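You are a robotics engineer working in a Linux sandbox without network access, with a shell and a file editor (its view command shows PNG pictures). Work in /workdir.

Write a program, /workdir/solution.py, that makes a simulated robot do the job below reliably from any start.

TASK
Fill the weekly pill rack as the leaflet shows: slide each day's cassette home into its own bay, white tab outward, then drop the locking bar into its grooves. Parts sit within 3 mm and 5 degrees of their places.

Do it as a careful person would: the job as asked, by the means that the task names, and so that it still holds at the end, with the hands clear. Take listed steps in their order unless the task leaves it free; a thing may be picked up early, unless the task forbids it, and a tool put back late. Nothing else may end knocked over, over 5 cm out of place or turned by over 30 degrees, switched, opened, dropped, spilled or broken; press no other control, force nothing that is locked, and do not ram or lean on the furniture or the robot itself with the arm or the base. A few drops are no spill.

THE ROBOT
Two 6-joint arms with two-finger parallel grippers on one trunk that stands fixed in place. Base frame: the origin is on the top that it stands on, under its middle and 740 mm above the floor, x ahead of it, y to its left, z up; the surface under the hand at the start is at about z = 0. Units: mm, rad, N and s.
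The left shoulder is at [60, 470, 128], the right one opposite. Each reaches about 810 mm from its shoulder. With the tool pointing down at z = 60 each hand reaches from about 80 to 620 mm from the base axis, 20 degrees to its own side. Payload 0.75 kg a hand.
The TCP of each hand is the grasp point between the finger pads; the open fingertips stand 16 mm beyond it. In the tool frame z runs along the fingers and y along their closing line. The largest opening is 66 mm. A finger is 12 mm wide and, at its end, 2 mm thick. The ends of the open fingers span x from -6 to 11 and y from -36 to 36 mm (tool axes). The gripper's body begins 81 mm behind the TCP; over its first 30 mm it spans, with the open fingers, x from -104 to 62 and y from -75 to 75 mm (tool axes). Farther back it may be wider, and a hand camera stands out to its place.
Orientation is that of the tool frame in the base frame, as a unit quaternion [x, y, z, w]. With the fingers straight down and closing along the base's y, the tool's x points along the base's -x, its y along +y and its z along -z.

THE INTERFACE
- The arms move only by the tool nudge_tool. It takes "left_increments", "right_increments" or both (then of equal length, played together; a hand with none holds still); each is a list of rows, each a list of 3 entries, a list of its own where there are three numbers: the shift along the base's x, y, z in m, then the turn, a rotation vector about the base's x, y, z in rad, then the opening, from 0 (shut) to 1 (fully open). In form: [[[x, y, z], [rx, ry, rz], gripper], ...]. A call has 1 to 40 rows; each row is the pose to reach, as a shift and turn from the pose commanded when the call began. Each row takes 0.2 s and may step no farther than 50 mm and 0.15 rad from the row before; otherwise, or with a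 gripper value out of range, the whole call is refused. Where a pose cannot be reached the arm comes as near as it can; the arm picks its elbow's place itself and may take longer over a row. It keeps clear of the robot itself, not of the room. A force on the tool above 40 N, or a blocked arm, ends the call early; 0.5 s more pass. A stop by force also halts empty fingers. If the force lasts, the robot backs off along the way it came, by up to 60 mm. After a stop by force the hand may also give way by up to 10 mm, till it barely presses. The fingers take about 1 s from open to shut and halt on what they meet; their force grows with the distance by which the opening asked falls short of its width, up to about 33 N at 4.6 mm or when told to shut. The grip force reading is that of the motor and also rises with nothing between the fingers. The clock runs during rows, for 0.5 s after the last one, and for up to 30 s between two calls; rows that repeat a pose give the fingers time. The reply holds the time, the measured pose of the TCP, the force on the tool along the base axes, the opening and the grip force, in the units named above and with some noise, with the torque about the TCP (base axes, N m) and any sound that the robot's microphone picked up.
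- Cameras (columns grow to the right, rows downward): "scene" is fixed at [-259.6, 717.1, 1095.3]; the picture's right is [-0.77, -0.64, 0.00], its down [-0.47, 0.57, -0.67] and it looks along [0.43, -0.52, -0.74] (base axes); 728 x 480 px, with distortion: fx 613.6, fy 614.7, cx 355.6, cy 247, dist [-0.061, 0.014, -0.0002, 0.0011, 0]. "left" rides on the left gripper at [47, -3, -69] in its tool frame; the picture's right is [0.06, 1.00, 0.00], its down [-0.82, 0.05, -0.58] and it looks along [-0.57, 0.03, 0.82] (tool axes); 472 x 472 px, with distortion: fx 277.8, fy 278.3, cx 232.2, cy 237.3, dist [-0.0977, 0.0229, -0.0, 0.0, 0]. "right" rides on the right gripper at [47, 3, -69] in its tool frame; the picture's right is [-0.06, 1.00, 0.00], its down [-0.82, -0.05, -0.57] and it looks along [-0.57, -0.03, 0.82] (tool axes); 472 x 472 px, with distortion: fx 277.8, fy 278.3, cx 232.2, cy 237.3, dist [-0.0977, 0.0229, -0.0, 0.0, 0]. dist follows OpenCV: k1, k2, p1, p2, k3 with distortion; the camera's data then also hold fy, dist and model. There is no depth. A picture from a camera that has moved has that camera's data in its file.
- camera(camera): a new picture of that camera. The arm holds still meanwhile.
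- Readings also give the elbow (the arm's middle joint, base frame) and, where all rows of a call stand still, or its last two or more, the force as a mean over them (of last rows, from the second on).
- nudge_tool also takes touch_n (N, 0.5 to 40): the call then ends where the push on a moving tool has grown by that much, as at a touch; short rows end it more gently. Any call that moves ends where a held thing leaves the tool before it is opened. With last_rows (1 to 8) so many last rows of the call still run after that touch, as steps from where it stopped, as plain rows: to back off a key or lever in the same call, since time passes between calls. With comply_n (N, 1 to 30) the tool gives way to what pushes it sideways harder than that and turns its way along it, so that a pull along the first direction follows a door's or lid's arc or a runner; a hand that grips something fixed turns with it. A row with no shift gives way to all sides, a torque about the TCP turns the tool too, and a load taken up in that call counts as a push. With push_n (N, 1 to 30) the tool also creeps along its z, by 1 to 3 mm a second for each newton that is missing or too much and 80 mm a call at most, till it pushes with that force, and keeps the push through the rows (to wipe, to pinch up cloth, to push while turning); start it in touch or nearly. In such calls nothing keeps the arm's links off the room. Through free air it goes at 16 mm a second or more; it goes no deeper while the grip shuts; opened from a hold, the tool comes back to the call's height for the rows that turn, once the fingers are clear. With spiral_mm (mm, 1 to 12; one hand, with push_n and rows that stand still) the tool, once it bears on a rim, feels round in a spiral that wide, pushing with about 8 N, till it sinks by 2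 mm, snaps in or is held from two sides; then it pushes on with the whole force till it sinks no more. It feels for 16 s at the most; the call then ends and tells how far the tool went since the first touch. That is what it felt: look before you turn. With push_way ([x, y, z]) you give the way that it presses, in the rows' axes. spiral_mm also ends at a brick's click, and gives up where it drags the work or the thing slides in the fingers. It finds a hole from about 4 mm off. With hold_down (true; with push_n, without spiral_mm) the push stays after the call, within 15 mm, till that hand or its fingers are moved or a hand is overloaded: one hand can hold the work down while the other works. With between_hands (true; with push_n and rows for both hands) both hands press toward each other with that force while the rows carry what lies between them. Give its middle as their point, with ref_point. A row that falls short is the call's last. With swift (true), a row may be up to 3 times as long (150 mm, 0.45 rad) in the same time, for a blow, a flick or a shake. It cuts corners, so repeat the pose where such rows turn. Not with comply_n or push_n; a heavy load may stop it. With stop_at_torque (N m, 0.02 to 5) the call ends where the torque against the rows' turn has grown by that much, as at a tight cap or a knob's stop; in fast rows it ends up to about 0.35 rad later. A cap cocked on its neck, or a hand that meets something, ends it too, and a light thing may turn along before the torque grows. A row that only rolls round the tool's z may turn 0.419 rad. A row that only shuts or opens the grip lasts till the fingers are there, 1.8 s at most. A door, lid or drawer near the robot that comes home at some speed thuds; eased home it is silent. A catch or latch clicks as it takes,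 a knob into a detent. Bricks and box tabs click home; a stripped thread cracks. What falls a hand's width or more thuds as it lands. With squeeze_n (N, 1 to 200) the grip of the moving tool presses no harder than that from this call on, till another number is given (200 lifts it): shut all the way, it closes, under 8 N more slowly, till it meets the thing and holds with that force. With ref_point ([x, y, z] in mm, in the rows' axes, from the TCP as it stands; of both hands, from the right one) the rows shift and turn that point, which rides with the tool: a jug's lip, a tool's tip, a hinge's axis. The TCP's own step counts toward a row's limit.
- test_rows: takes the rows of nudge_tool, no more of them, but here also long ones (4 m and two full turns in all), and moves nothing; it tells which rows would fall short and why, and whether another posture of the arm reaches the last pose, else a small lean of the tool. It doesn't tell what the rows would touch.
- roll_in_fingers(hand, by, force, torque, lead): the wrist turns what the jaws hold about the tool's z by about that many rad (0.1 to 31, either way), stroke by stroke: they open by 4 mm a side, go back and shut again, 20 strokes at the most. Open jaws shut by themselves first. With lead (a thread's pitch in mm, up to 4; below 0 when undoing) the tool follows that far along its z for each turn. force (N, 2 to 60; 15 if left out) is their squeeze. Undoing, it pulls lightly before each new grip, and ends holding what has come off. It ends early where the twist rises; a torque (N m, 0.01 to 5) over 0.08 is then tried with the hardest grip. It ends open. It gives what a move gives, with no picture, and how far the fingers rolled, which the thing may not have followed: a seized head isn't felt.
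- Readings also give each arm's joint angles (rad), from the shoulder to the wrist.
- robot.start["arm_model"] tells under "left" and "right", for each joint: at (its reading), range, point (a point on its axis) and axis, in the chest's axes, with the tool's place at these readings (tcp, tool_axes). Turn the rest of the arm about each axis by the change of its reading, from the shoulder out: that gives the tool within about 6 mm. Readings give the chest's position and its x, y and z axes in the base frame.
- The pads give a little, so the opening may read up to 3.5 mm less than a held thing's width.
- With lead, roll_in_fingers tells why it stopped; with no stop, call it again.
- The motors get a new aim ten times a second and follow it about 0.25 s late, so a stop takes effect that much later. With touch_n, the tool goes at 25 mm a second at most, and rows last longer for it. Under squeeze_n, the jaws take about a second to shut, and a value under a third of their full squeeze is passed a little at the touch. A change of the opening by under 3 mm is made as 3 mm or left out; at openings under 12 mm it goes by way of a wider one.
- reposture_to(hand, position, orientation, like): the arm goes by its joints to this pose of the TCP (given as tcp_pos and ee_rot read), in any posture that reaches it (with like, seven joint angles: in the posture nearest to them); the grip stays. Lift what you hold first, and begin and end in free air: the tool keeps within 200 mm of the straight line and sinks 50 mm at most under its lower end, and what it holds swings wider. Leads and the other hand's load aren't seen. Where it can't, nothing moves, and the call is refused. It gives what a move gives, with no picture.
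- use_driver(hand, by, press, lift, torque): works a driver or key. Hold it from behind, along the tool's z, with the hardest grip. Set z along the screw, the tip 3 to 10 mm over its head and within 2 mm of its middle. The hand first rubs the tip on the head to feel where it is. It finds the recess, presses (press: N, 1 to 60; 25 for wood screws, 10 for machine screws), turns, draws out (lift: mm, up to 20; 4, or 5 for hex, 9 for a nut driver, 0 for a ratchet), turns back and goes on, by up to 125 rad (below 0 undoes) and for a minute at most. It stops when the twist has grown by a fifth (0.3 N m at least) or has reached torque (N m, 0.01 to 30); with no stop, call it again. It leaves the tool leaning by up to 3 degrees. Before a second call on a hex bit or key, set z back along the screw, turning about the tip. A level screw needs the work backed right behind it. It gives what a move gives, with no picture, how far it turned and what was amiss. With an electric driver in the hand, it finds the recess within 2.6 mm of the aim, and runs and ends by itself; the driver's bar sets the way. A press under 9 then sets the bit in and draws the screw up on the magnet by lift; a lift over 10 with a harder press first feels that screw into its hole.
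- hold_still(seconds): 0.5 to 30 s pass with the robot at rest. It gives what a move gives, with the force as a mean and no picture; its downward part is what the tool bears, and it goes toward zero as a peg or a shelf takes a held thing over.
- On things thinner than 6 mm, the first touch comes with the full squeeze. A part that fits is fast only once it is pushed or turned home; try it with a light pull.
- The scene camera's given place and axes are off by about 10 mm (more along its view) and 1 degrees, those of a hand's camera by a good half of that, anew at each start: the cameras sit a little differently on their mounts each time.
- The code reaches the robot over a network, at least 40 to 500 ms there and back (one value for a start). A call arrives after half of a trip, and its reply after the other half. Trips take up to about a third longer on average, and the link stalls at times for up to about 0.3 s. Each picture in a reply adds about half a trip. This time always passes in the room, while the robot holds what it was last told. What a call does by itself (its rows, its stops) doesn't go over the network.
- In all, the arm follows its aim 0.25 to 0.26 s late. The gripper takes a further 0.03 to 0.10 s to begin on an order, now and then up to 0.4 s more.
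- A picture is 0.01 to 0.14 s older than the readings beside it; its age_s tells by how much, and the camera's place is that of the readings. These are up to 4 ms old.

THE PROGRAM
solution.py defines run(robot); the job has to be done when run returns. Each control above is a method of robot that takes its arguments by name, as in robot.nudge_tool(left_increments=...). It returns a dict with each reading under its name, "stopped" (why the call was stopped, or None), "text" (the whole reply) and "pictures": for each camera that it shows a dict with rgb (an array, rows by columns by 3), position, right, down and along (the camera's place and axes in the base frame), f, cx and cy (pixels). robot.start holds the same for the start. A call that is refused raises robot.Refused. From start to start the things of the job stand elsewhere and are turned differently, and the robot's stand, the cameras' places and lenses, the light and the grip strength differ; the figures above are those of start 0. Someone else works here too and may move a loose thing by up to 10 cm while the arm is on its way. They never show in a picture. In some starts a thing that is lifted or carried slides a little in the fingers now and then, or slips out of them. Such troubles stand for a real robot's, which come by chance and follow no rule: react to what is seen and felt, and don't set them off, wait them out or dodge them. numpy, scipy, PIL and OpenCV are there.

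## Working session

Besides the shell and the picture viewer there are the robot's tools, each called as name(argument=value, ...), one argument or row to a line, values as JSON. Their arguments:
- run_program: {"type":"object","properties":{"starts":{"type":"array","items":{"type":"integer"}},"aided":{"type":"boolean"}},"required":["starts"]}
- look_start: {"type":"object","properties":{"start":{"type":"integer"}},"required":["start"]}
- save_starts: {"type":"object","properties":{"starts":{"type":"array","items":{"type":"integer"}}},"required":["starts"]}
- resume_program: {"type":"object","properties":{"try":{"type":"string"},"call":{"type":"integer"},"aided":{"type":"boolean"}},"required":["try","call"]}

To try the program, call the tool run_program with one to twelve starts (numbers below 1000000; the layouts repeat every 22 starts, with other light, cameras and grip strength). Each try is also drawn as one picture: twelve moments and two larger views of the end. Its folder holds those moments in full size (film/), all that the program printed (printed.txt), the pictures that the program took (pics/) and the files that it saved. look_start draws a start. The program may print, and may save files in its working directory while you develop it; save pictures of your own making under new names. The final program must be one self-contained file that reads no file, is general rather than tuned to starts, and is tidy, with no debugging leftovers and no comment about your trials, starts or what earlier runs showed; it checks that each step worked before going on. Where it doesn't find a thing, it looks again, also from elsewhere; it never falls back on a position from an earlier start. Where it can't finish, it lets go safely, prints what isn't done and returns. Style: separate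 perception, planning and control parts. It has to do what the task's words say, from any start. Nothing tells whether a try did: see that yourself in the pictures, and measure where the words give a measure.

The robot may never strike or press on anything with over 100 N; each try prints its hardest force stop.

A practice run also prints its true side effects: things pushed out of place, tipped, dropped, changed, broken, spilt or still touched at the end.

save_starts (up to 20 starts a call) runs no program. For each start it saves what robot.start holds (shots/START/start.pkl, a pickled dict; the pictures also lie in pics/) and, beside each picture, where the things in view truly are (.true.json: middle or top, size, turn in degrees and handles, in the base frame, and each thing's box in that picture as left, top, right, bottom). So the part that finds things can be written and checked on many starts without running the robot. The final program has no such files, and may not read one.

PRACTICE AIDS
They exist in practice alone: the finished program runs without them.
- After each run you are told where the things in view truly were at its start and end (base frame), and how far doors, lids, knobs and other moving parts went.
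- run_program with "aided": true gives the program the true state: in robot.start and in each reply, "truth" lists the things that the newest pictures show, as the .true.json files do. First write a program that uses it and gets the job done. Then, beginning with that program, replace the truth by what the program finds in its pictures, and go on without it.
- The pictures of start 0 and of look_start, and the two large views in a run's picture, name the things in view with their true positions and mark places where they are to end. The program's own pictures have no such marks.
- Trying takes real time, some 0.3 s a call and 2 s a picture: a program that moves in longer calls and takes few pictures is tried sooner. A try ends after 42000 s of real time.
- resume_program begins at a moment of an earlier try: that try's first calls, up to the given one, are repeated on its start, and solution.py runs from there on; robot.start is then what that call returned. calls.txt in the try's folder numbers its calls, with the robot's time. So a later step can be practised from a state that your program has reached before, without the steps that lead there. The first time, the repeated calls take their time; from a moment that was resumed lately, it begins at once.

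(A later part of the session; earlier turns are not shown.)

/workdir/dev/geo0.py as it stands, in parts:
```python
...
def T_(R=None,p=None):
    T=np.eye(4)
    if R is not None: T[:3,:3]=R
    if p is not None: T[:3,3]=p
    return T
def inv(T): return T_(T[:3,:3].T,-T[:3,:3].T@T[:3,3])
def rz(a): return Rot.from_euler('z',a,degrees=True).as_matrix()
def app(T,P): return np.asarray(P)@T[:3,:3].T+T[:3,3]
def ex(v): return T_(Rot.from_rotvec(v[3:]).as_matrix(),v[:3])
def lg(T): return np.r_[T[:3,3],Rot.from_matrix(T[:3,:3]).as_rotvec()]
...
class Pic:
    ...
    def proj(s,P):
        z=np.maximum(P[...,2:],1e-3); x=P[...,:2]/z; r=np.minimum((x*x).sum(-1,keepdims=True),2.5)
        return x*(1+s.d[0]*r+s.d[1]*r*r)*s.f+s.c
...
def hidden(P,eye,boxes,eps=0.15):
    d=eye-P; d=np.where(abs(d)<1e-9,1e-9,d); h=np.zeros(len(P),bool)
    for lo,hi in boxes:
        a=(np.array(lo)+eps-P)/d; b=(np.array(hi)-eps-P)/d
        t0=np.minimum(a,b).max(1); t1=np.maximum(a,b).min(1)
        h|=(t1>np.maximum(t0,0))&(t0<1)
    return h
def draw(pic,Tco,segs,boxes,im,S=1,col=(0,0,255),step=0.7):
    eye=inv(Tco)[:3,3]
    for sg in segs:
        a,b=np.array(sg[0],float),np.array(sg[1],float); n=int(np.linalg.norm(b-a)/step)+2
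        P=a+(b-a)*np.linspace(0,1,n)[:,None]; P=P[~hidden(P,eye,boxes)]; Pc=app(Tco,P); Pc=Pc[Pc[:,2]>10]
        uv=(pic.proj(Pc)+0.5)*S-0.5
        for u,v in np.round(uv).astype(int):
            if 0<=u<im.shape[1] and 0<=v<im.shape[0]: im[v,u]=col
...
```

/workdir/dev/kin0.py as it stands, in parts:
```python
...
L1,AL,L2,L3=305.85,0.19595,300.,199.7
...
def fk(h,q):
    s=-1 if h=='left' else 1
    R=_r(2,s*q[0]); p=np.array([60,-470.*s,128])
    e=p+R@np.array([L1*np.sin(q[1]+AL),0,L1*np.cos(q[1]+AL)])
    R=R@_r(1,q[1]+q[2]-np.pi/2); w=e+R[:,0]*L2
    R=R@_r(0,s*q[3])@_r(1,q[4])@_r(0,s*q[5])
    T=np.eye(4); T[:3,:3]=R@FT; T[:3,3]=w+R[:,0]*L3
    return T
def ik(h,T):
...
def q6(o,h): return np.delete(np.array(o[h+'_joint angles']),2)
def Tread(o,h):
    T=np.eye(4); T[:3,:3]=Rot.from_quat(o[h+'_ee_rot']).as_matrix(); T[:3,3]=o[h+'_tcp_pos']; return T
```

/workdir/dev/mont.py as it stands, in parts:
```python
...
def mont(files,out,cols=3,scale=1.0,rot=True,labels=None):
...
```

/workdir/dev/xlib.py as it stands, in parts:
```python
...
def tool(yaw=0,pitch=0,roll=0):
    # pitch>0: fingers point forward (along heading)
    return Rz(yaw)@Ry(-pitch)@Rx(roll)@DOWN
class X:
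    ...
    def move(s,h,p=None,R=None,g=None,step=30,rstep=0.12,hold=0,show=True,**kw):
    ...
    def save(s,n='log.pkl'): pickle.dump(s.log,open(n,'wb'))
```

```bash
cd /workdir; python - <<'EOF'
import sys; sys.path.insert(0,'dev')
from geo0 import *; from kin0 import *
np.set_printoptions(suppress=True,linewidth=200)
from PIL import Image
W=Image.new('RGB',(1,1))
img=np.full((900,1500,3),255,np.uint8)
for r,run in enumerate(['004_start1','004_start3','004_start35']):
    L=pickle.load(open(f'runs/{run}/log.pkl','rb'))
    prev={};D=[];E=[];C=[]
    for i,l in enumerate(L):
        if l[0]=='move':
            h=l[1];o=l[4]; T=Tread(o,h)
            if 'out of reach' in o['text']: print('reach',i)
            qc=ik(h,T_(l[3],l[2])); q=q6(o,h)
            E.append(lg(inv(fk(h,q))@T))
            if h in prev and h=='right': D.append(np.r_[qc-prev[h],q-qc,q])
            prev[h]=q
            if i+1<len(L) and L[i+1][0]=='pic' and h=='right': C.append(lg(inv(T)@Pic(L[i+1][3]['pictures'][h]).T))
    D=np.array(D);E=np.array(E);C=np.array(C)
    print(run,'fk-vs-read',E.mean(0).round(3),E.std(0).round(4)); print(' cam',C.mean(0).round(3),C.std(0).round(4))
    for j in range(6):
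        m=abs(D[:,j])>0.04
        A=np.c_[np.ones(m.sum()),np.sign(D[m,j])]; c=np.linalg.lstsq(A,D[m,6+j],rcond=None)[0]
        print('  j',j,'offset,dead (mrad)',(c*1000).round(1),'res',((D[m,6+j]-A@c).std()*1000).round(1))
        ox,oy=125+250*j,150+300*r
        cv2.line(img,(ox-120,oy),(ox+120,oy),(200,200,200));cv2.line(img,(ox,oy-140),(ox,oy+140),(200,200,200))
        for a,b in D[:,[j,6+j]]: cv2.circle(img,(int(ox+np.arcsinh(a/0.02)*22),int(oy-b*4000)),2,(0,0,200),-1)
cv2.imwrite('v/a.png',img)
EOF
```

```text
004_start1 fk-vs-read [-0.02  -0.005 -0.003  0.    -0.001  0.   ] [0.2739 0.2195 0.3409 0.0011 0.0011 0.0013]
 cam [ 48.386   1.37  -67.334  -0.469  -0.498   1.573] [0.2341 0.2307 0.2789 0.0016 0.0017 0.0015]
  j 0 offset,dead (mrad) [ 2.2 -2.1] res 8.1
  j 1 offset,dead (mrad) [ -5.2 -10.1] res 11.5
  j 2 offset,dead (mrad) [-1.  -9.7] res 13.5
  j 3 offset,dead (mrad) [-4.  -4.6] res 13.9
  j 4 offset,dead (mrad) [10.5 -3.9] res 11.8
  j 5 offset,dead (mrad) [ 1.  -3.7] res 10.7
004_start3 fk-vs-read [-0.081 -0.019  0.055 -0.    -0.001  0.   ] [0.3031 0.2684 0.3183 0.0011 0.0012 0.0014]
 cam [ 48.398   1.393 -67.365  -0.469  -0.497   1.574] [0.2255 0.229  0.1992 0.0012 0.0013 0.0011]
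  j 0 offset,dead (mrad) [-0.3 -1.9] res 6.0
  j 1 offset,dead (mrad) [ -2.3 -13.9] res 8.4
  j 2 offset,dead (mrad) [  6.9 -14. ] res 12.8
  j 3 offset,dead (mrad) [-1.1 -3.9] res 13.6
  j 4 offset,dead (mrad) [ 2.  -5.9] res 15.7
  j 5 offset,dead (mrad) [ 4.  -3.2] res 10.8
004_start35 fk-vs-read [-0.08   0.001  0.026  0.    -0.001  0.   ] [0.2902 0.2858 0.3507 0.0011 0.0013 0.0014]
 cam [ 48.377   1.329 -67.368  -0.47   -0.498   1.575] [0.2095 0.1987 0.216  0.0014 0.0015 0.0016]
  j 0 offset,dead (mrad) [ 1.6 -5.9] res 9.9
  j 1 offset,dead (mrad) [ 8.7 -6.9] res 14.0
  j 2 offset,dead (mrad) [-21.5  -7.3] res 16.3
  j 3 offset,dead (mrad) [-22.2 -17.5] res 27.0
  j 4 offset,dead (mrad) [38.6 -6.2] res 18.0
  j 5 offset,dead (mrad) [ 18.2 -10.6] res 32.0
```

View /workdir/v/a.png

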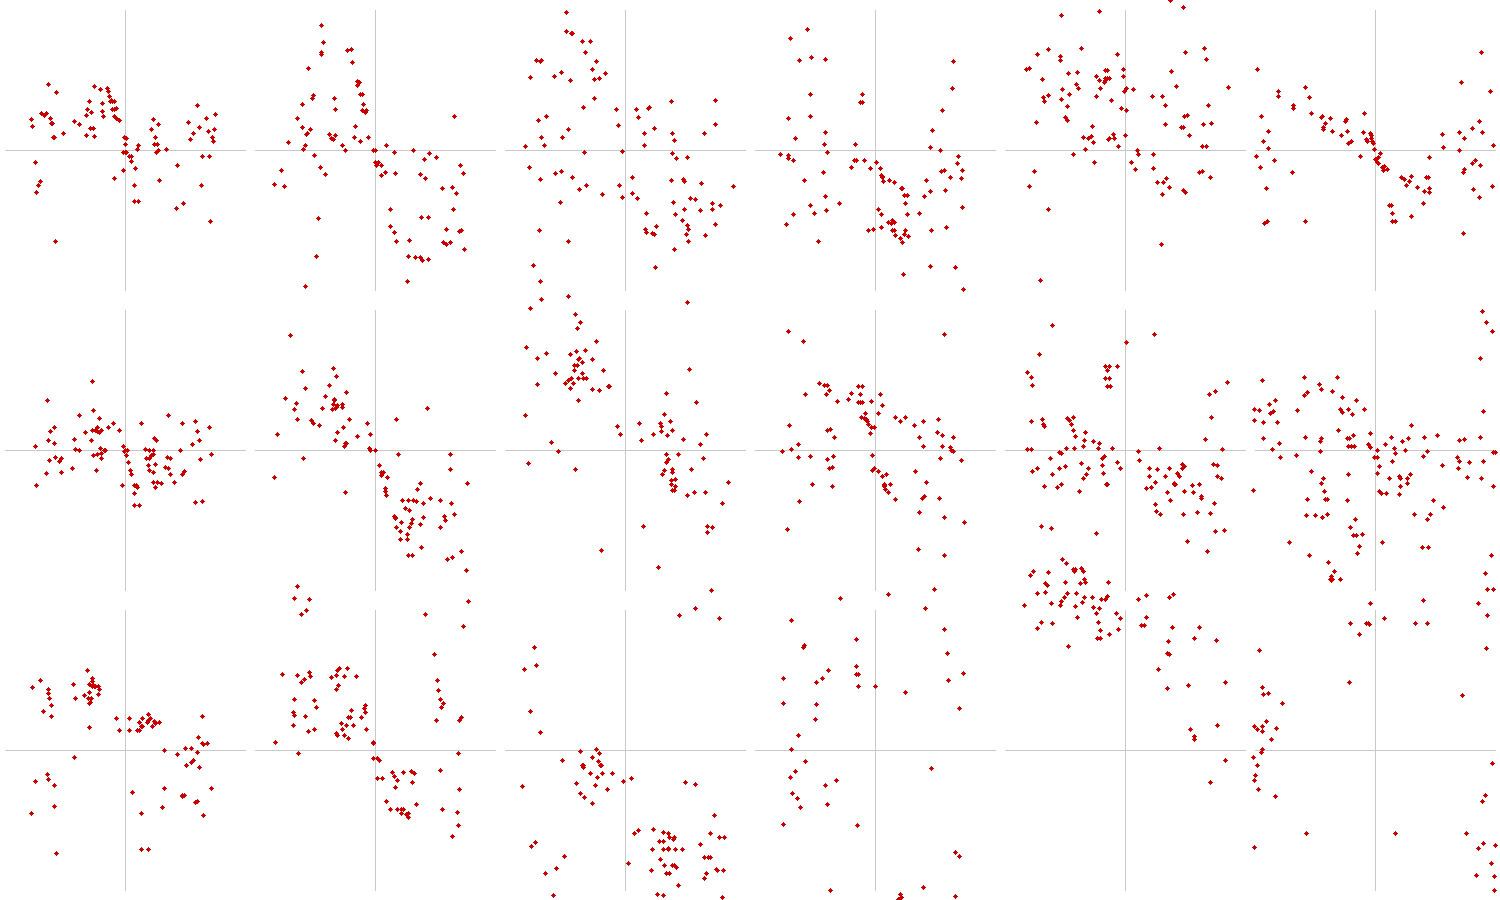

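```bash
cd /workdir; python - <<'EOF'
import sys; sys.path.insert(0,'dev')
from geo0 import *; from kin0 import *
np.set_printoptions(suppress=True,linewidth=200)
L=pickle.load(open(f'runs/004_start35/log.pkl','rb'))
std=None;n=0;t0=0
for i,l in enumerate(L):
    if l[0]=='move' and l[1]=='right':
        h=l[1];o=l[4]; T=Tread(o,h); Tc=T_(l[3],l[2]); n+=1
        ex_=[s for s in o['text'].split('\n') if not s.split(':')[0] in o]
        if n<8 or 26<n<34 or 56<n<64 or ex_: print(n,round(o['t']-t0,1),(T[:3,3]-l[2]).round(1),(lg(T@inv(Tc))[3:]*1000).round(0),((q6(o,h)-ik(h,Tc))*1000).round(0),q6(o,h).round(2),ex_)
    if l[0]=='move': t0=l[4]['t']
EOF
cat > dev/e3.py <<'EOF'
def run(robot):
    x=X(robot); h='right'
    x.move(h,[230,-130,120],tool(0),show=False)
    for k in range(4): x.move(h,show=False)
    p=x.cp[h].copy()
    for ax in range(3):
        for sg,n in ((1,10),(-1,20),(1,10)):
            for k in range(n):
                p[ax]+=sg*1.5; x.move(h,p.copy(),show=False)
    R=x.cR[h]
    for ax in range(3):
        for sg,n in ((1,6),(-1,12),(1,6)):
            for k in range(n):
                R=Rot.from_rotvec(np.eye(3)[ax]*sg*0.008).as_matrix()@R; x.move(h,R=R,show=False)
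    x.save()
EOF
cat dev/kin0.py dev/xlib.py dev/e3.py > solution.py
```

```text
1 3.9 [-1.1  0.5 -0.5] [-46.   3.   8.] [ 17.  19. -37. -45.  45.  34.] [0.8  0.11 1.65 0.27 1.08 2.7 ] []
2 4.7 [ 0.2 -3.7  2.3] [  4.  16. -14.] [-12. -10.  10.  17.   6.   5.] [0.93 0.56 0.92 0.14 1.76 0.62] []
3 4.7 [ 0.6 -2.7  0. ] [-41.  -2.  -2.] [  8.   6. -22. -54.  36.  49.] [0.93 0.16 1.83 0.4  0.84 2.65] []
4 0.8 [-4.  -5.6  2.8] [-39.  -1.  -6.] [ 12. -15.  -3. -56.  30.  59.] [0.89 0.18 1.8  0.41 0.87 2.63] []
5 0.8 [ 0.6 -2.6  0.1] [-41.   2.  -4.] [  8.   6. -23. -54.  38.  54.] [0.93 0.16 1.83 0.4  0.84 2.66] []
6 0.8 [-0.1 -2.7  0.1] [-43.   0.  -3.] [  7.   5. -21. -56.  37.  54.] [0.97 0.13 1.88 0.39 0.82 2.7 ] []
7 0.8 [-4.2 -5.9  3.8] [-40.  -3.  -5.] [ 13. -16.  -4. -59.  34.  63.] [0.93 0.14 1.85 0.4  0.84 2.67] []
27 0.8 [-4.2 -4.1  2.9] [-41.  -3.  -3.] [ 16. -13.  -8. -59.  31.  63.] [0.94 0.14 1.85 0.4  0.84 2.67] []
28 3.5 [-0.6 -3.6  2.4] [-3. -6. -3.] [  0. -16.  20.  -7.  -3.   3.] [ 1.14  0.56  0.89 -0.07  1.82  1.57] []
29 3.4 [-1.3 -1.1  1.1] [-48.   0.  13.] [ 15.  13. -30. -44.  44.  37.] [0.83 0.18 1.76 0.37 1.14 2.7 ] []
30 5.6 [ 0.9 -3.1  0.6] [-1. 16. -5.] [-10.  -5.   4.  18.   5. -10.] [ 1.32  0.37  1.31 -0.26  1.34  0.68] []
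31 5.3 [-1.5 -0.7  0.6] [-43.   2.  10.] [ 16.   8. -27. -46.  32.  40.] [0.68 0.14 1.78 0.47 1.11 2.42] []
32 3.4 [-1.  -4.6  2.8] [ -0.  -4. -18.] [ -3. -22.  26.  -3.  -8.  14.] [0.91 0.46 1.18 0.23 1.59 1.19] []
33 3.7 [ 0.5 -2.4 -3.7] [-48.   4.  -4.] [  7.  18. -27. -39.  45.  34.] [0.96 0.29 1.52 0.2  1.   2.88] []
57 3.9 [-2.6 -1.5 -1.9] [-47.  -2.   5.] [ 16.  12. -24. -52.  41.  44.] [1.02 0.25 1.7  0.3  0.88 2.88] []
58 2.3 [-0.1 -2.5  2.1] [-19. -13.  -8.] [  6.  -1.  -9. -19.  17.  12.] [0.98 0.69 0.66 0.27 1.87 2.22] []
59 2.0 [-2.6 -2.6 -4.5] [-46.  -5.  18.] [ 13.  16. -21. -34.  32.  14.] [0.9  0.66 1.12 0.32 1.44 2.76] []
60 4.1 [ 1.2 -0.3 -4.7] [-10.   6. -10.] [-4. 11. -0.  4.  3.  5.] [ 1.19  0.53  1.04 -0.    1.68  1.1 ] []
61 4.3 [-1.8 -1.2 -3.8] [-48.   1.  12.] [ 13.  19. -27. -37.  39.  25.] [0.89 0.35 1.46 0.35 1.2  2.74] []
62 5.1 [ 2.  -1.8  0.7] [  0.  23. -15.] [-14.   5.  -8.  18.  15.  -2.] [0.93 0.16 1.61 0.26 1.28 0.22] []
63 5.7 [-0.2 -3.2 -3.6] [-50.  18. -21.] [ -1.  24. -36.  12.  66.  -8.] [ 1.2   0.33  1.62 -0.36  0.96 -2.2 ] []
```

run_program(
  starts=[35],
)

```text
start 35: the program ran to its end; ended at 152 s after 197 calls; force stops 0; side effects: none; picture: runs/005_start35/film.png
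truly, at the start (base frame, mm): weekly pill rack middle [279.0, -45.0, 16.0], turned 134.0 degrees; monday pill cassette middle [284.0, -321.0, 11.0], turned 112.0 degrees; tuesday pill cassette middle [187.0, 243.0, 11.0], turned -10.0 degrees; wednesday pill cassette middle [167.0, -233.0, 11.0], turned -103.0 degrees; thursday pill cassette middle [563.0, 242.0, 11.0], turned -12.0 degrees; friday pill cassette middle [354.0, -482.0, 11.0], turned 162.0 degrees; saturday pill cassette middle [311.0, 201.0, 11.0], turned -79.0 degrees; sunday pill cassette middle [466.0, -385.0, 11.0], turned -113.0 degrees; locking bar middle [414.0, 274.0, 22.0], turned -90.0 degrees; leaflet middle [565.0, -60.0, 133.0], turned -82.0 degrees
truly, at the end (base frame, mm): weekly pill rack middle [279.0, -45.0, 16.0], turned 134.0 degrees; monday pill cassette middle [284.0, -321.0, 11.0], turned 112.0 degrees; tuesday pill cassette middle [187.0, 243.0, 11.0], turned -10.0 degrees; wednesday pill cassette middle [167.0, -233.0, 11.0], turned -103.0 degrees; thursday pill cassette middle [563.0, 242.0, 11.0], turned -12.0 degrees; friday pill cassette middle [354.0, -482.0, 11.0], turned 162.0 degrees; saturday pill cassette middle [311.0, 201.0, 11.0], turned -79.0 degrees; sunday pill cassette middle [466.0, -385.0, 11.0], turned -113.0 degrees; locking bar middle [414.0, 274.0, 22.0], turned -90.0 degrees; leaflet middle [565.0, -60.0, 133.0], turned -82.0 degrees
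```

```bash
cd /workdir; cat > dev/plot.py <<'EOF'
import numpy as np,cv2
COL=[(0,0,220),(0,160,0),(220,0,0),(0,160,220),(200,0,200),(180,180,0),(0,0,0)]
def plot(panels,out,W=1400,H=260):
    img=np.full((H*len(panels),W,3),255,np.uint8)
    for k,(title,Y) in enumerate(panels):
        Y=np.asarray(Y,float).reshape(len(Y),-1); lo,hi=np.nanmin(Y),np.nanmax(Y)+1e-9
        fy=lambda y:int(k*H+H-12-(y-lo)/(hi-lo)*(H-30))
        st=10**np.floor(np.log10((hi-lo)/2.5)); st*=(1 if (hi-lo)/st<10 else 2 if (hi-lo)/st<20 else 5)
        for v in np.arange(np.ceil(lo/st)*st,hi,st):
            cv2.line(img,(40,fy(v)),(W,fy(v)),(225,225,225)); cv2.putText(img,f'{v:.3g}',(0,fy(v)+4),0,0.4,(0,0,0))
        for j in range(Y.shape[1]):
            pts=np.array([(45+i*(W-50)//len(Y),fy(y)) for i,y in enumerate(Y[:,j]) if np.isfinite(y)],np.int32)
            cv2.polylines(img,[pts],False,COL[j%7])
            for p in pts: cv2.circle(img,tuple(map(int,p)),2,COL[j%7],-1)
        cv2.putText(img,title,(50,k*H+14),0,0.5,(0,0,0))
    cv2.imwrite(out,img)
EOF
python - <<'EOF'
import sys; sys.path.insert(0,'dev')
from geo0 import *; from kin0 import *; from plot import *
L=pickle.load(open(f'runs/005_start35/log.pkl','rb'))
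h='right'
P=np.array([l[4][h+'_tcp_pos'] for l in L]); C=np.array([l[2] for l in L])
Q=np.array([q6(l[4],h) for l in L]); QC=np.array([ik(h,T_(l[3],l[2])) for l in L])
A=np.array([lg(Tread(l[4],h)@inv(T_(L[0][3],L[0][2])))[3:] for l in L])
plot([('pos read rgb=xyz, cmd',np.c_[P-C[0],C-C[0]]),('rot mrad',A*1000),('q-qc 0..2',(Q-QC)[:,:3]*1000),('q-qc 3..5',(Q-QC)[:,3:]*1000),('q 0..5',(Q-Q[0])*1000)],'v/a.png',H=230)
EOF
```

```text
(no output)
```

View /workdir/v/a.png

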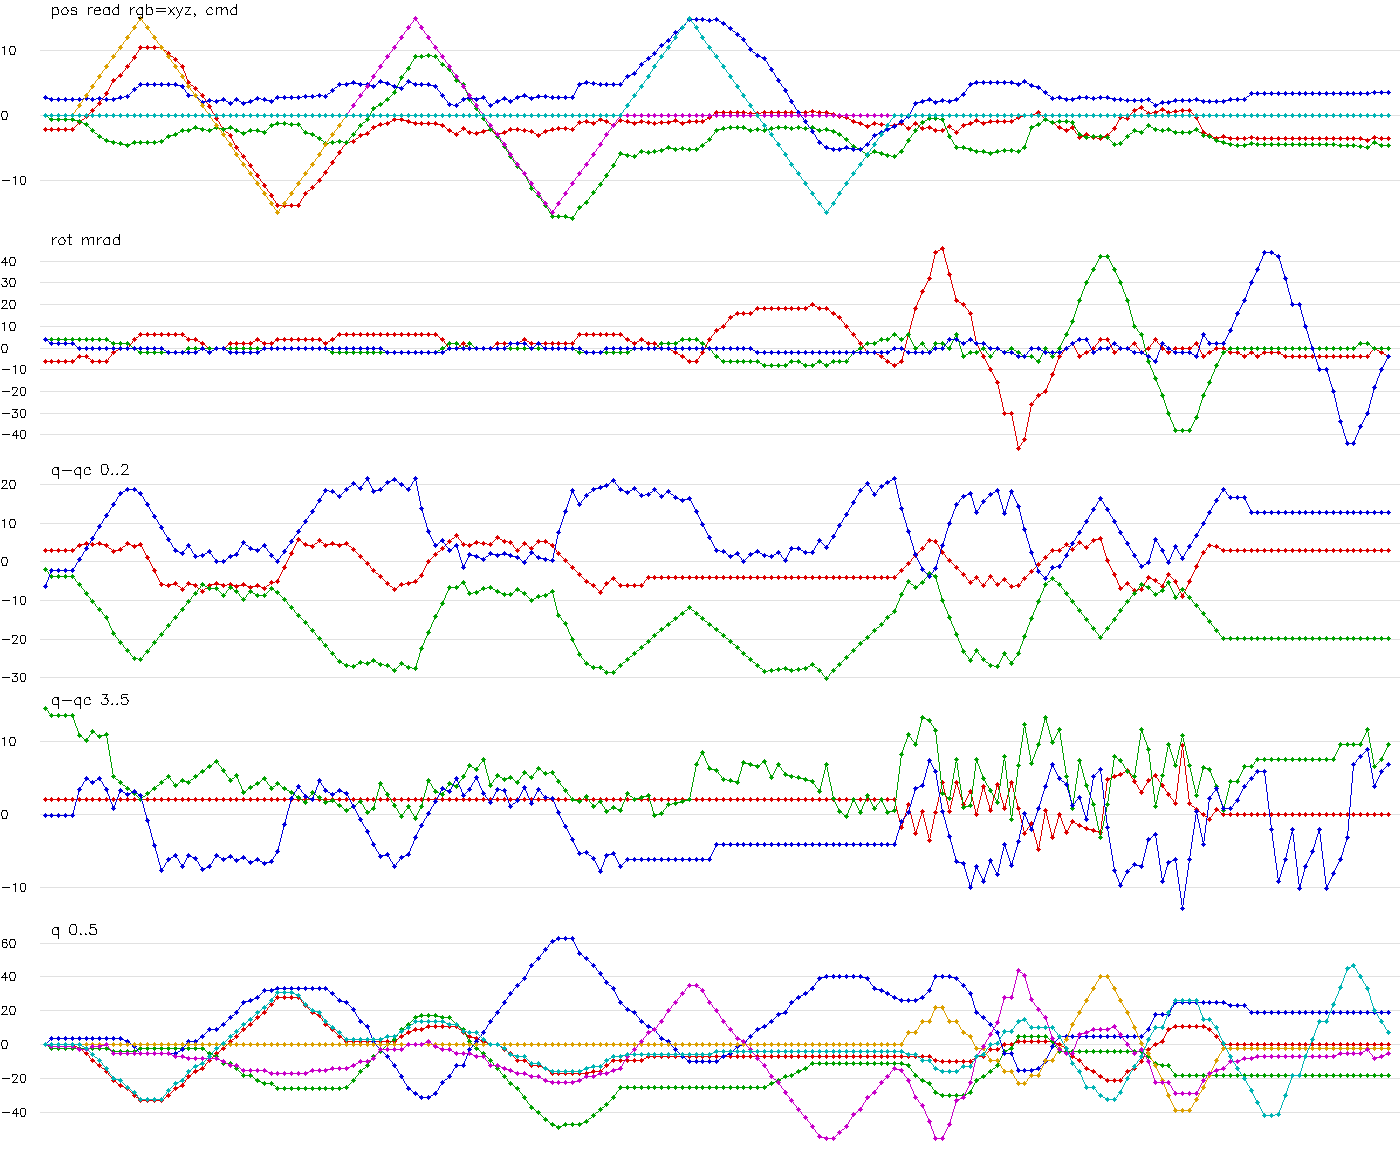

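```bash
cd /workdir
cat > dev/trk0.py <<'EOF'
from geo0 import *
X,Y,Z=np.eye(3)
def rack_model(g):
    E=[];B=[]
    a,yf,zt,zb,p=g['a'],g['yf'],g['zt'],g['zb'],g['p']; W=g['W']; yb=g['yb']; y0=g['y0']
    def e(p0,p1,br,name): E.append((np.array(p0,float),np.array(p1,float),np.array(br,float),name))
    B.append(([-W,y0,zb-g['tb']],[W,yb,zb])); B.append(([-a,yf,zt-g['tt']],[a,yb,zt]))
    e([-a,yb,zt],[a,yb,zt],-Y,'topback'); e([-a,yf,zt],[a,yf,zt],Y,'topfront'); e([-a,yf,zt-g['tt']],[a,yf,zt-g['tt']],Z,'lintel')
    e([-W,y0,zb],[W,y0,zb],Y,'apron'); e([-W,y0,zb-g['tb']],[W,y0,zb-g['tb']],Z,'apronlow')
    for s in(-1,1):
        e([s*a,yf,zt],[s*a,yb,zt],-s*X,'topside'); e([s*W,g['py1'],zb],[s*W,yb,zb],-s*X,'baseside')
        xi,xo,p0,p1,zp,w=g['pi'],g['po'],g['py0'],g['py1'],g['zp'],g['pw']
        lo,hi=sorted((s*xi,s*xo)); B.append(([lo,p0,zb],[hi,p0+w,zp])); B.append(([lo,p1-w,zb],[hi,p1,zp]))
        lo,hi=sorted((s*(xo-w),s*xo)); B.append(([lo,p0,zb],[hi,p1,zp]))
        e([s*xi,p0,zb],[s*xi,p0,zp],-s*X,'post_fi'); e([s*xo,p0,zb],[s*xo,p0,zp],s*X,'post_fo');e([s*xo,p1,zb],[s*xo,p1,zp],Y,'post_bo')
        e([s*xi,p0,zb],[s*xo,p0,zb],-Y,'post_foot'); e([s*xo,p0,zb],[s*xo,p1,zb],s*X,'post_foot2');e([s*xi,p1,zb],[s*xi,p1,zp],-s*X,'post_bi')
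        e([s*xo,p0,zp],[s*xo,p1,zp],0*X,'post_to'); e([s*xi,p0,zp],[s*xo,p0,zp],0*X,'post_tf'); e([s*xi,p1,zp],[s*xo,p1,zp],0*X,'post_tb')
        e([s*xi,p1-w,zp],[s*(xo-w),p1-w,zp],Y,'post_gb');e([s*xi,p0+w,zp],[s*(xo-w),p0+w,zp],-Y,'post_gf');e([s*(xo-w),p0+w,zp],[s*(xo-w),p1-w,zp],s*X,'post_ge')
    for k in range(8):
        x=(k-3.5)*p; d=g['dw']/2; B.append(([x-d,g['yd'],zb],[x+d,yb,zt-g['tt']]))
        for s in(-1,1):
            if abs(x+s*d)<112: e([x+s*d,g['yd'],zb+6],[x+s*d,g['yd'],zt-g['tt']-1],-s*X,'div')
    B.append(([-a,yb-2,zb],[a,yb,zt]))
    return E,B
G0=dict(a=113.3,yf=-42.3,zt=32,zb=6.3,p=32,W=124.5,yb=66,y0=-66,tb=3,tt=2,pi=114,po=124.5,py0=-64.5,py1=-46,zp=32,pw=3,dw=2,yd=-42.3)
def sample(E,counts=None,step=3.):
    if counts is None: counts=[max(2,int(np.linalg.norm(e[1]-e[0])/(step if np.linalg.norm(e[1]-e[0])>40 else step/1.5))) for e in E]
    P=[];D=[];Br=[];N=[]
    for e,n in zip(E,counts):
        l=np.linalg.norm(e[1]-e[0]); m=min(1.5/l,0.25); t=np.linspace(m,1-m,n)[:,None]
        P.append(e[0]+t*(e[1]-e[0])); D.append(np.tile((e[1]-e[0])/l,(n,1))); Br.append(np.tile(e[2],(n,1))); N+=[e[3]]*n
    return np.vstack(P),np.vstack(D),np.vstack(Br),np.array(N),counts
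def finger_mask(pic):
    g=cv2.GaussianBlur(pic.rgb.max(2),(0,0),1.2); ref=np.percentile(g,80)
    m=(g<0.46*ref).astype(np.uint8); m=cv2.morphologyEx(m,cv2.MORPH_OPEN,np.ones((9,9),np.uint8))
    n,lab,st,_=cv2.connectedComponentsWithStats(m); keep=[k for k in range(1,n) if st[k,4]>6000]
    return cv2.dilate(np.isin(lab,keep).astype(np.uint8),np.ones((9,9),np.uint8))
def rm(img,uv): return cv2.remap(img,uv[...,0].astype(np.float32),uv[...,1].astype(np.float32),cv2.INTER_LINEAR,borderMode=cv2.BORDER_REPLICATE)
def visible(pic,T,S,B):
    P,D,Br=S[:3]; Pc=app(T,P); uv=pic.proj(Pc); t=pic.proj(app(T,P+D*0.5))-uv; tl=np.linalg.norm(t,axis=1); t/=tl[:,None]+1e-9; n=np.c_[-t[:,1],t[:,0]]
    pol=np.sign(((pic.proj(app(T,P+Br*0.5))-uv)*n).sum(1))*np.abs(Br).sum(1)
    ok=(Pc[:,2]>15)&(np.abs(Pc[:,:2]).max(1)<1.2*Pc[:,2])&(uv>4).all(1)&(uv<467).all(1)&(tl>0.12)
    ok[ok]&=~hidden(P[ok],inv(T)[:3,3],B); i=np.clip(uv.round().astype(int),0,471); ok&=pic.mask[i[:,1],i[:,0]]==0
    k=np.nonzero(ok)[0]; return k,uv[k],t[k],n[k],pol[k]
def search(pic,uv,t,n,pol,R,thr=0.012):
    s=np.arange(-R-1,R+1.01,0.5); pr=0
    for o in(-1.2,0,1.2): pr=pr+rm(pic.lg,uv[:,None]+s[None,:,None]*n[:,None]+o*t[:,None])/3
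    g=(pr[:,2:]-pr[:,:-2]); g=np.where(pol[:,None]==0,abs(g),g*pol[:,None]); s=s[1:-1]
    g[rm(pic.mask,uv[:,None]+s[None,:,None]*n[:,None])>0]=1e3
    c=g[:,1:-1]; pk=(c>=g[:,:-2])&(c>g[:,2:])&(c>thr)&(c<100)
    sc=np.where(pk,np.sqrt(np.clip(c,0,0.15))*np.exp(-0.5*(s[1:-1]/(0.6*R))**2),0); j=sc.argmax(1); r=np.arange(len(j))
    a,b,d=g[r,j],g[r,j+1],g[r,j+2]; off=s[j+1]+0.25*(a-d)/np.minimum(a-2*b+d,-1e-9)
    return sc[r,j]>0,off,b
def fit(pic,T,S,B,Rs=(10,7,5,3,3,2,2),prior=None):
    T0=T.copy()
    for R in Rs:
        k,uv,t,n,pol=visible(pic,T,S,B)
        if len(k)<10: return T,None
        ok,off,st=search(pic,uv,t,n,pol,R); P=S[0][k][ok]; tg=(uv+off[:,None]*n)[ok]; nn=n[ok]
        for it in range(3):
            f=lambda TT:((pic.proj(app(TT,P))-tg)*nn).sum(1)
            r=f(T); J=np.stack([(f(ex(np.eye(6)[i]*h)@T)-r)/h for i,h in enumerate([.01]*3+[1e-4]*3)],1)
            w=1/(1+(r/max(0.4,R/5))**2); Wp=np.diag(1/np.array([5,5,5,.03,.03,.03])**2)
            T=ex(-np.linalg.solve(J.T@(J*w[:,None])+Wp,J.T@(w*r)+Wp@lg(T@inv(T0))))@T
    r=f(T)
    return T,dict(k=k[ok],tg=tg,n=nn,r=r,frac=(abs(r)<1).sum()/len(k),N=len(k),H=J.T@(J*w[:,None]),st=st[ok])
def coarse(pic,T,S,B,rng=44):
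    L=cv2.GaussianBlur(pic.lg,(0,0),2); gx=cv2.Sobel(L,-1,1,0)/8; gy=cv2.Sobel(L,-1,0,1)/8; m=np.hypot(gx,gy)+0.012; gx=gx/m*(pic.mask==0); gy=gy/m*(pic.mask==0)
    G=np.dstack([gx,gy]).astype(np.float32); sh=np.stack(np.meshgrid(*[np.arange(-rng,rng+1,3.)]*2),-1).reshape(-1,2); out=[]
    mk=pic.mask; pic.mask=mk*0
    for roll in(-.05,-.025,0,.025,.05):
      for dz in (-10,0,10):
        T1=ex([0,0,dz,0,0,roll])@T; k,uv,t,n,pol=visible(pic,T1,S,B); uv,n,pol=uv[::3],n[::3],pol[::3]
        v=(rm(G,uv[None]+sh[:,None])*n).sum(-1); sc=(v*pol).sum(1); j=sc.argmax(); d=sh[j]/pic.f/1.15
        out.append((sc[j]/len(uv),ex([0,0,0,-d[1],d[0],0])@T1))
    pic.mask=mk; out.sort(key=lambda o:-o[0]); return [o[1] for o in out]
def prep(p):
    pic=Pic(p); pic.lg=np.log(pic.g+25); pic.mask=finger_mask(pic); return pic
EOF
cat > dev/fit1.py <<'EOF'
import sys; sys.path.insert(0,'dev')
from trk0 import *; from kin0 import *; from mont import mont
E,B=rack_model(G0); S=sample(E); OUT={}
for run,rk in (('004_start1',(255,-124,-96)),('004_start3',(338,-90,-88)),('004_start35',(279,-45,134))):
    L=pickle.load(open(f'runs/{run}/log.pkl','rb')); Trk=T_(rz(rk[2]),[rk[0],rk[1],0]); res=[];ims=[];labs=[]
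    for i,l in enumerate(L):
        if l[0]=='pic' and l[2] in('rack','rep'):
            pic=prep(l[3]['pictures'][l[1]]); best=None
            for T1 in coarse(pic,inv(pic.T)@Trk,S,B)[:3]:
                T,info=fit(pic,T1,S,B)
                if info: T,info=fit(pic,T,S,B,(4,3,2,2))
                if info and (best is None or info['frac']>best[1]['frac']): best=T,info
            T,info=best; res.append(dict(i=i,h=l[1],tag=l[2],T=T,info=info,Tc=pic.T,q=q6(L[i-1][4],l[1]),Trk=Trk))
            im=cv2.resize(pic.rgb[...,::-1],None,fx=1.5,fy=1.5,interpolation=cv2.INTER_CUBIC); draw(pic,T,E,B,im,1.5,step=1.5); ims.append(im); labs.append(f"{i} {info['frac']:.2f}")
    OUT[run]=res; print(run,np.array([r['info']['frac'] for r in res]).round(2).tolist())
    mont(ims[::21],f'v/{run}.png',2,1,labels=labs[::21])
pickle.dump(OUT,open('dev/fits.pkl','wb'))
EOF
time python dev/fit1.py
```

```text
004_start1 [0.7, 0.89, 0.78, 0.76, 0.77, 0.74, 0.77, 0.77, 0.78, 0.77, 0.76, 0.76, 0.76, 0.76, 0.77, 0.38, 0.89, 0.93, 0.75, 0.71, 0.7, 0.69, 0.68, 0.67, 0.71, 0.68, 0.69, 0.68, 0.68, 0.68, 0.7, 0.7, 0.69, 0.89, 0.88, 0.71, 0.91, 0.85, 0.77, 0.85, 0.83, 0.79, 0.92, 0.81, 0.85, 0.7, 0.78, 0.88, 0.73, 0.9, 0.91, 0.81, 0.87, 0.91, 0.9, 0.94, 0.97, 0.69, 0.85, 0.88, 0.89, 0.88, 0.79, 0.89, 0.82, 0.71, 0.81, 0.88, 0.81, 0.85, 0.88, 0.9, 0.9, 0.92, 0.9, 0.9, 0.9, 0.88, 0.9, 0.88, 0.9, 0.65, 0.95, 0.9, 0.91, 0.73, 0.78, 0.76, 0.78, 0.76, 0.76, 0.78, 0.75, 0.76, 0.81, 0.78, 0.77, 0.77, 0.8, 0.89, 0.89, 0.88, 0.75, 0.92, 0.91, 0.81]
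004_start3 [0.85, 0.91, 0.67, 0.66, 0.77, 0.68, 0.66, 0.67, 0.66, 0.67, 0.66, 0.68, 0.66, 0.67, 0.68, 0.9, 0.87, 0.68, 0.84, 0.87, 0.83, 0.66, 0.82, 0.66, 0.82, 0.69, 0.68, 0.69, 0.68, 0.65, 0.82, 0.7, 0.81, 0.86, 0.78, 0.91, 0.9, 0.88, 0.91, 0.91, 0.69, 0.84, 1.0, 0.75, 0.82, 0.78, 0.66, 0.87, 0.87, 0.93, 0.87, 0.87, 0.67, 0.86, 0.88, 0.86, 0.85, 0.73, 0.86, 0.9, 0.77, 0.87, 0.86, 0.93, 0.89, 0.79, 0.8, 0.81, 0.77, 0.94, 0.77, 0.89, 0.78, 0.77, 0.78, 0.78, 0.76, 0.77, 0.77, 0.78, 0.77, 0.77, 0.78, 0.75, 0.85, 0.72, 0.87, 0.87, 0.84, 0.87, 0.89, 0.85, 0.76, 0.66, 0.85, 0.77, 0.85, 0.48, 0.87, 0.89, 0.85, 0.78, 0.99, 0.86, 0.78, 0.92, 0.87, 0.94]
004_start35 [0.88, 0.81, 0.89, 0.9, 0.9, 0.89, 0.88, 0.88, 0.91, 0.88, 0.91, 0.89, 0.89, 0.89, 0.9, 0.92, 0.96, 0.91, 0.86, 0.9, 0.68, 0.69, 0.69, 0.69, 0.73, 0.72, 0.71, 0.72, 0.7, 0.69, 0.94, 0.94, 0.94, 0.96, 0.91, 0.88, 0.84, 0.69, 0.89, 0.72, 0.85, 0.62, 0.91, 0.94, 0.94, 0.69, 0.82, 0.8, 0.91, 0.92, 0.91, 0.72, 0.85, 0.82, 0.81, 1.0, 0.89, 0.79, 0.77, 0.85, 0.93, 0.85, 0.9, 0.92, 0.89, 0.85, 0.86, 0.8, 0.85, 0.79, 0.69, 0.81, 0.8, 0.8, 0.82, 0.71, 0.84, 0.79, 0.84, 0.82, 0.91, 0.95, 0.91, 0.85, 0.84, 0.96, 0.97, 0.98, 0.98, 0.97, 0.99, 0.97, 0.98, 0.97, 0.98, 0.97, 0.91, 0.94, 0.68, 0.69, 0.91, 0.8, 0.82]
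real	1m33.467s
user	1m28.589s
sys	0m3.907s
```

View /workdir/v/004_start3.png

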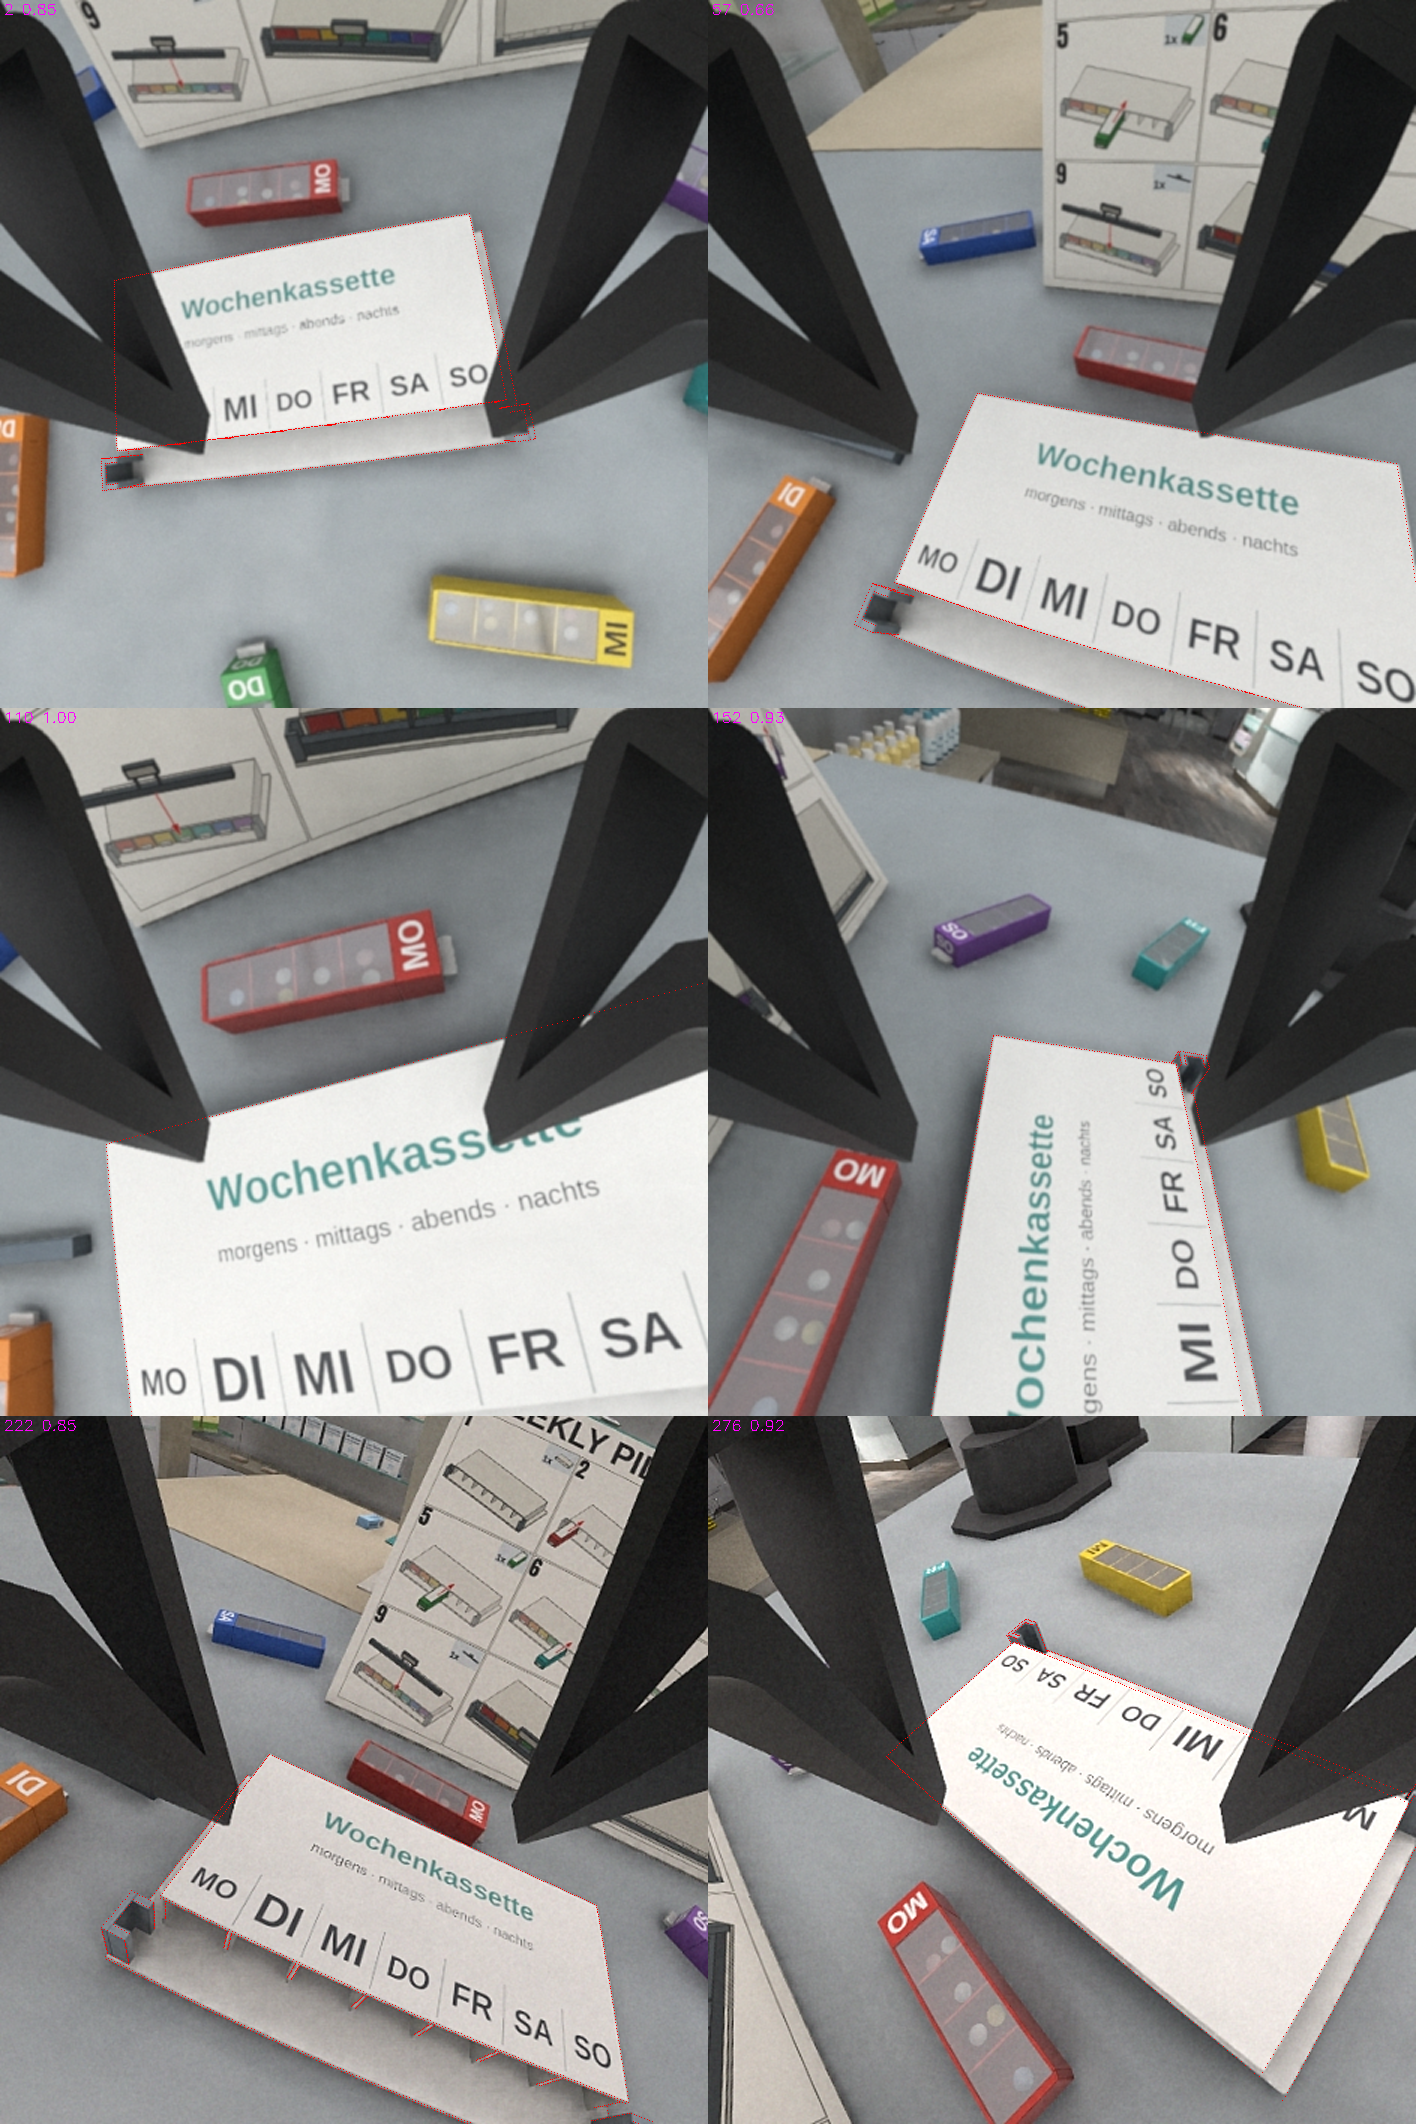

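```bash
cd /workdir; python - <<'EOF'
import sys; sys.path.insert(0,'dev')
from trk0 import *; from mont import mont
ims=[]
for run,h in (('004_start3','right'),('004_start1','left')):
    L=pickle.load(open(f'runs/{run}/log.pkl','rb'))
    F=[l[3]['pictures'][h]['rgb'] for l in L if l[0]=='pic' and l[2]=='fing' and l[1]==h]
    ims+=[(255*(F[k][...,::-1]/255.)**0.6).astype(np.uint8) for k in (0,3,5)]
mont(ims,'v/a.png',3,1.0)
EOF
fc-list 2>/dev/null | head -3; find / -name "*.ttf" 2>/dev/null | head -3
```

```text
(no output)
```

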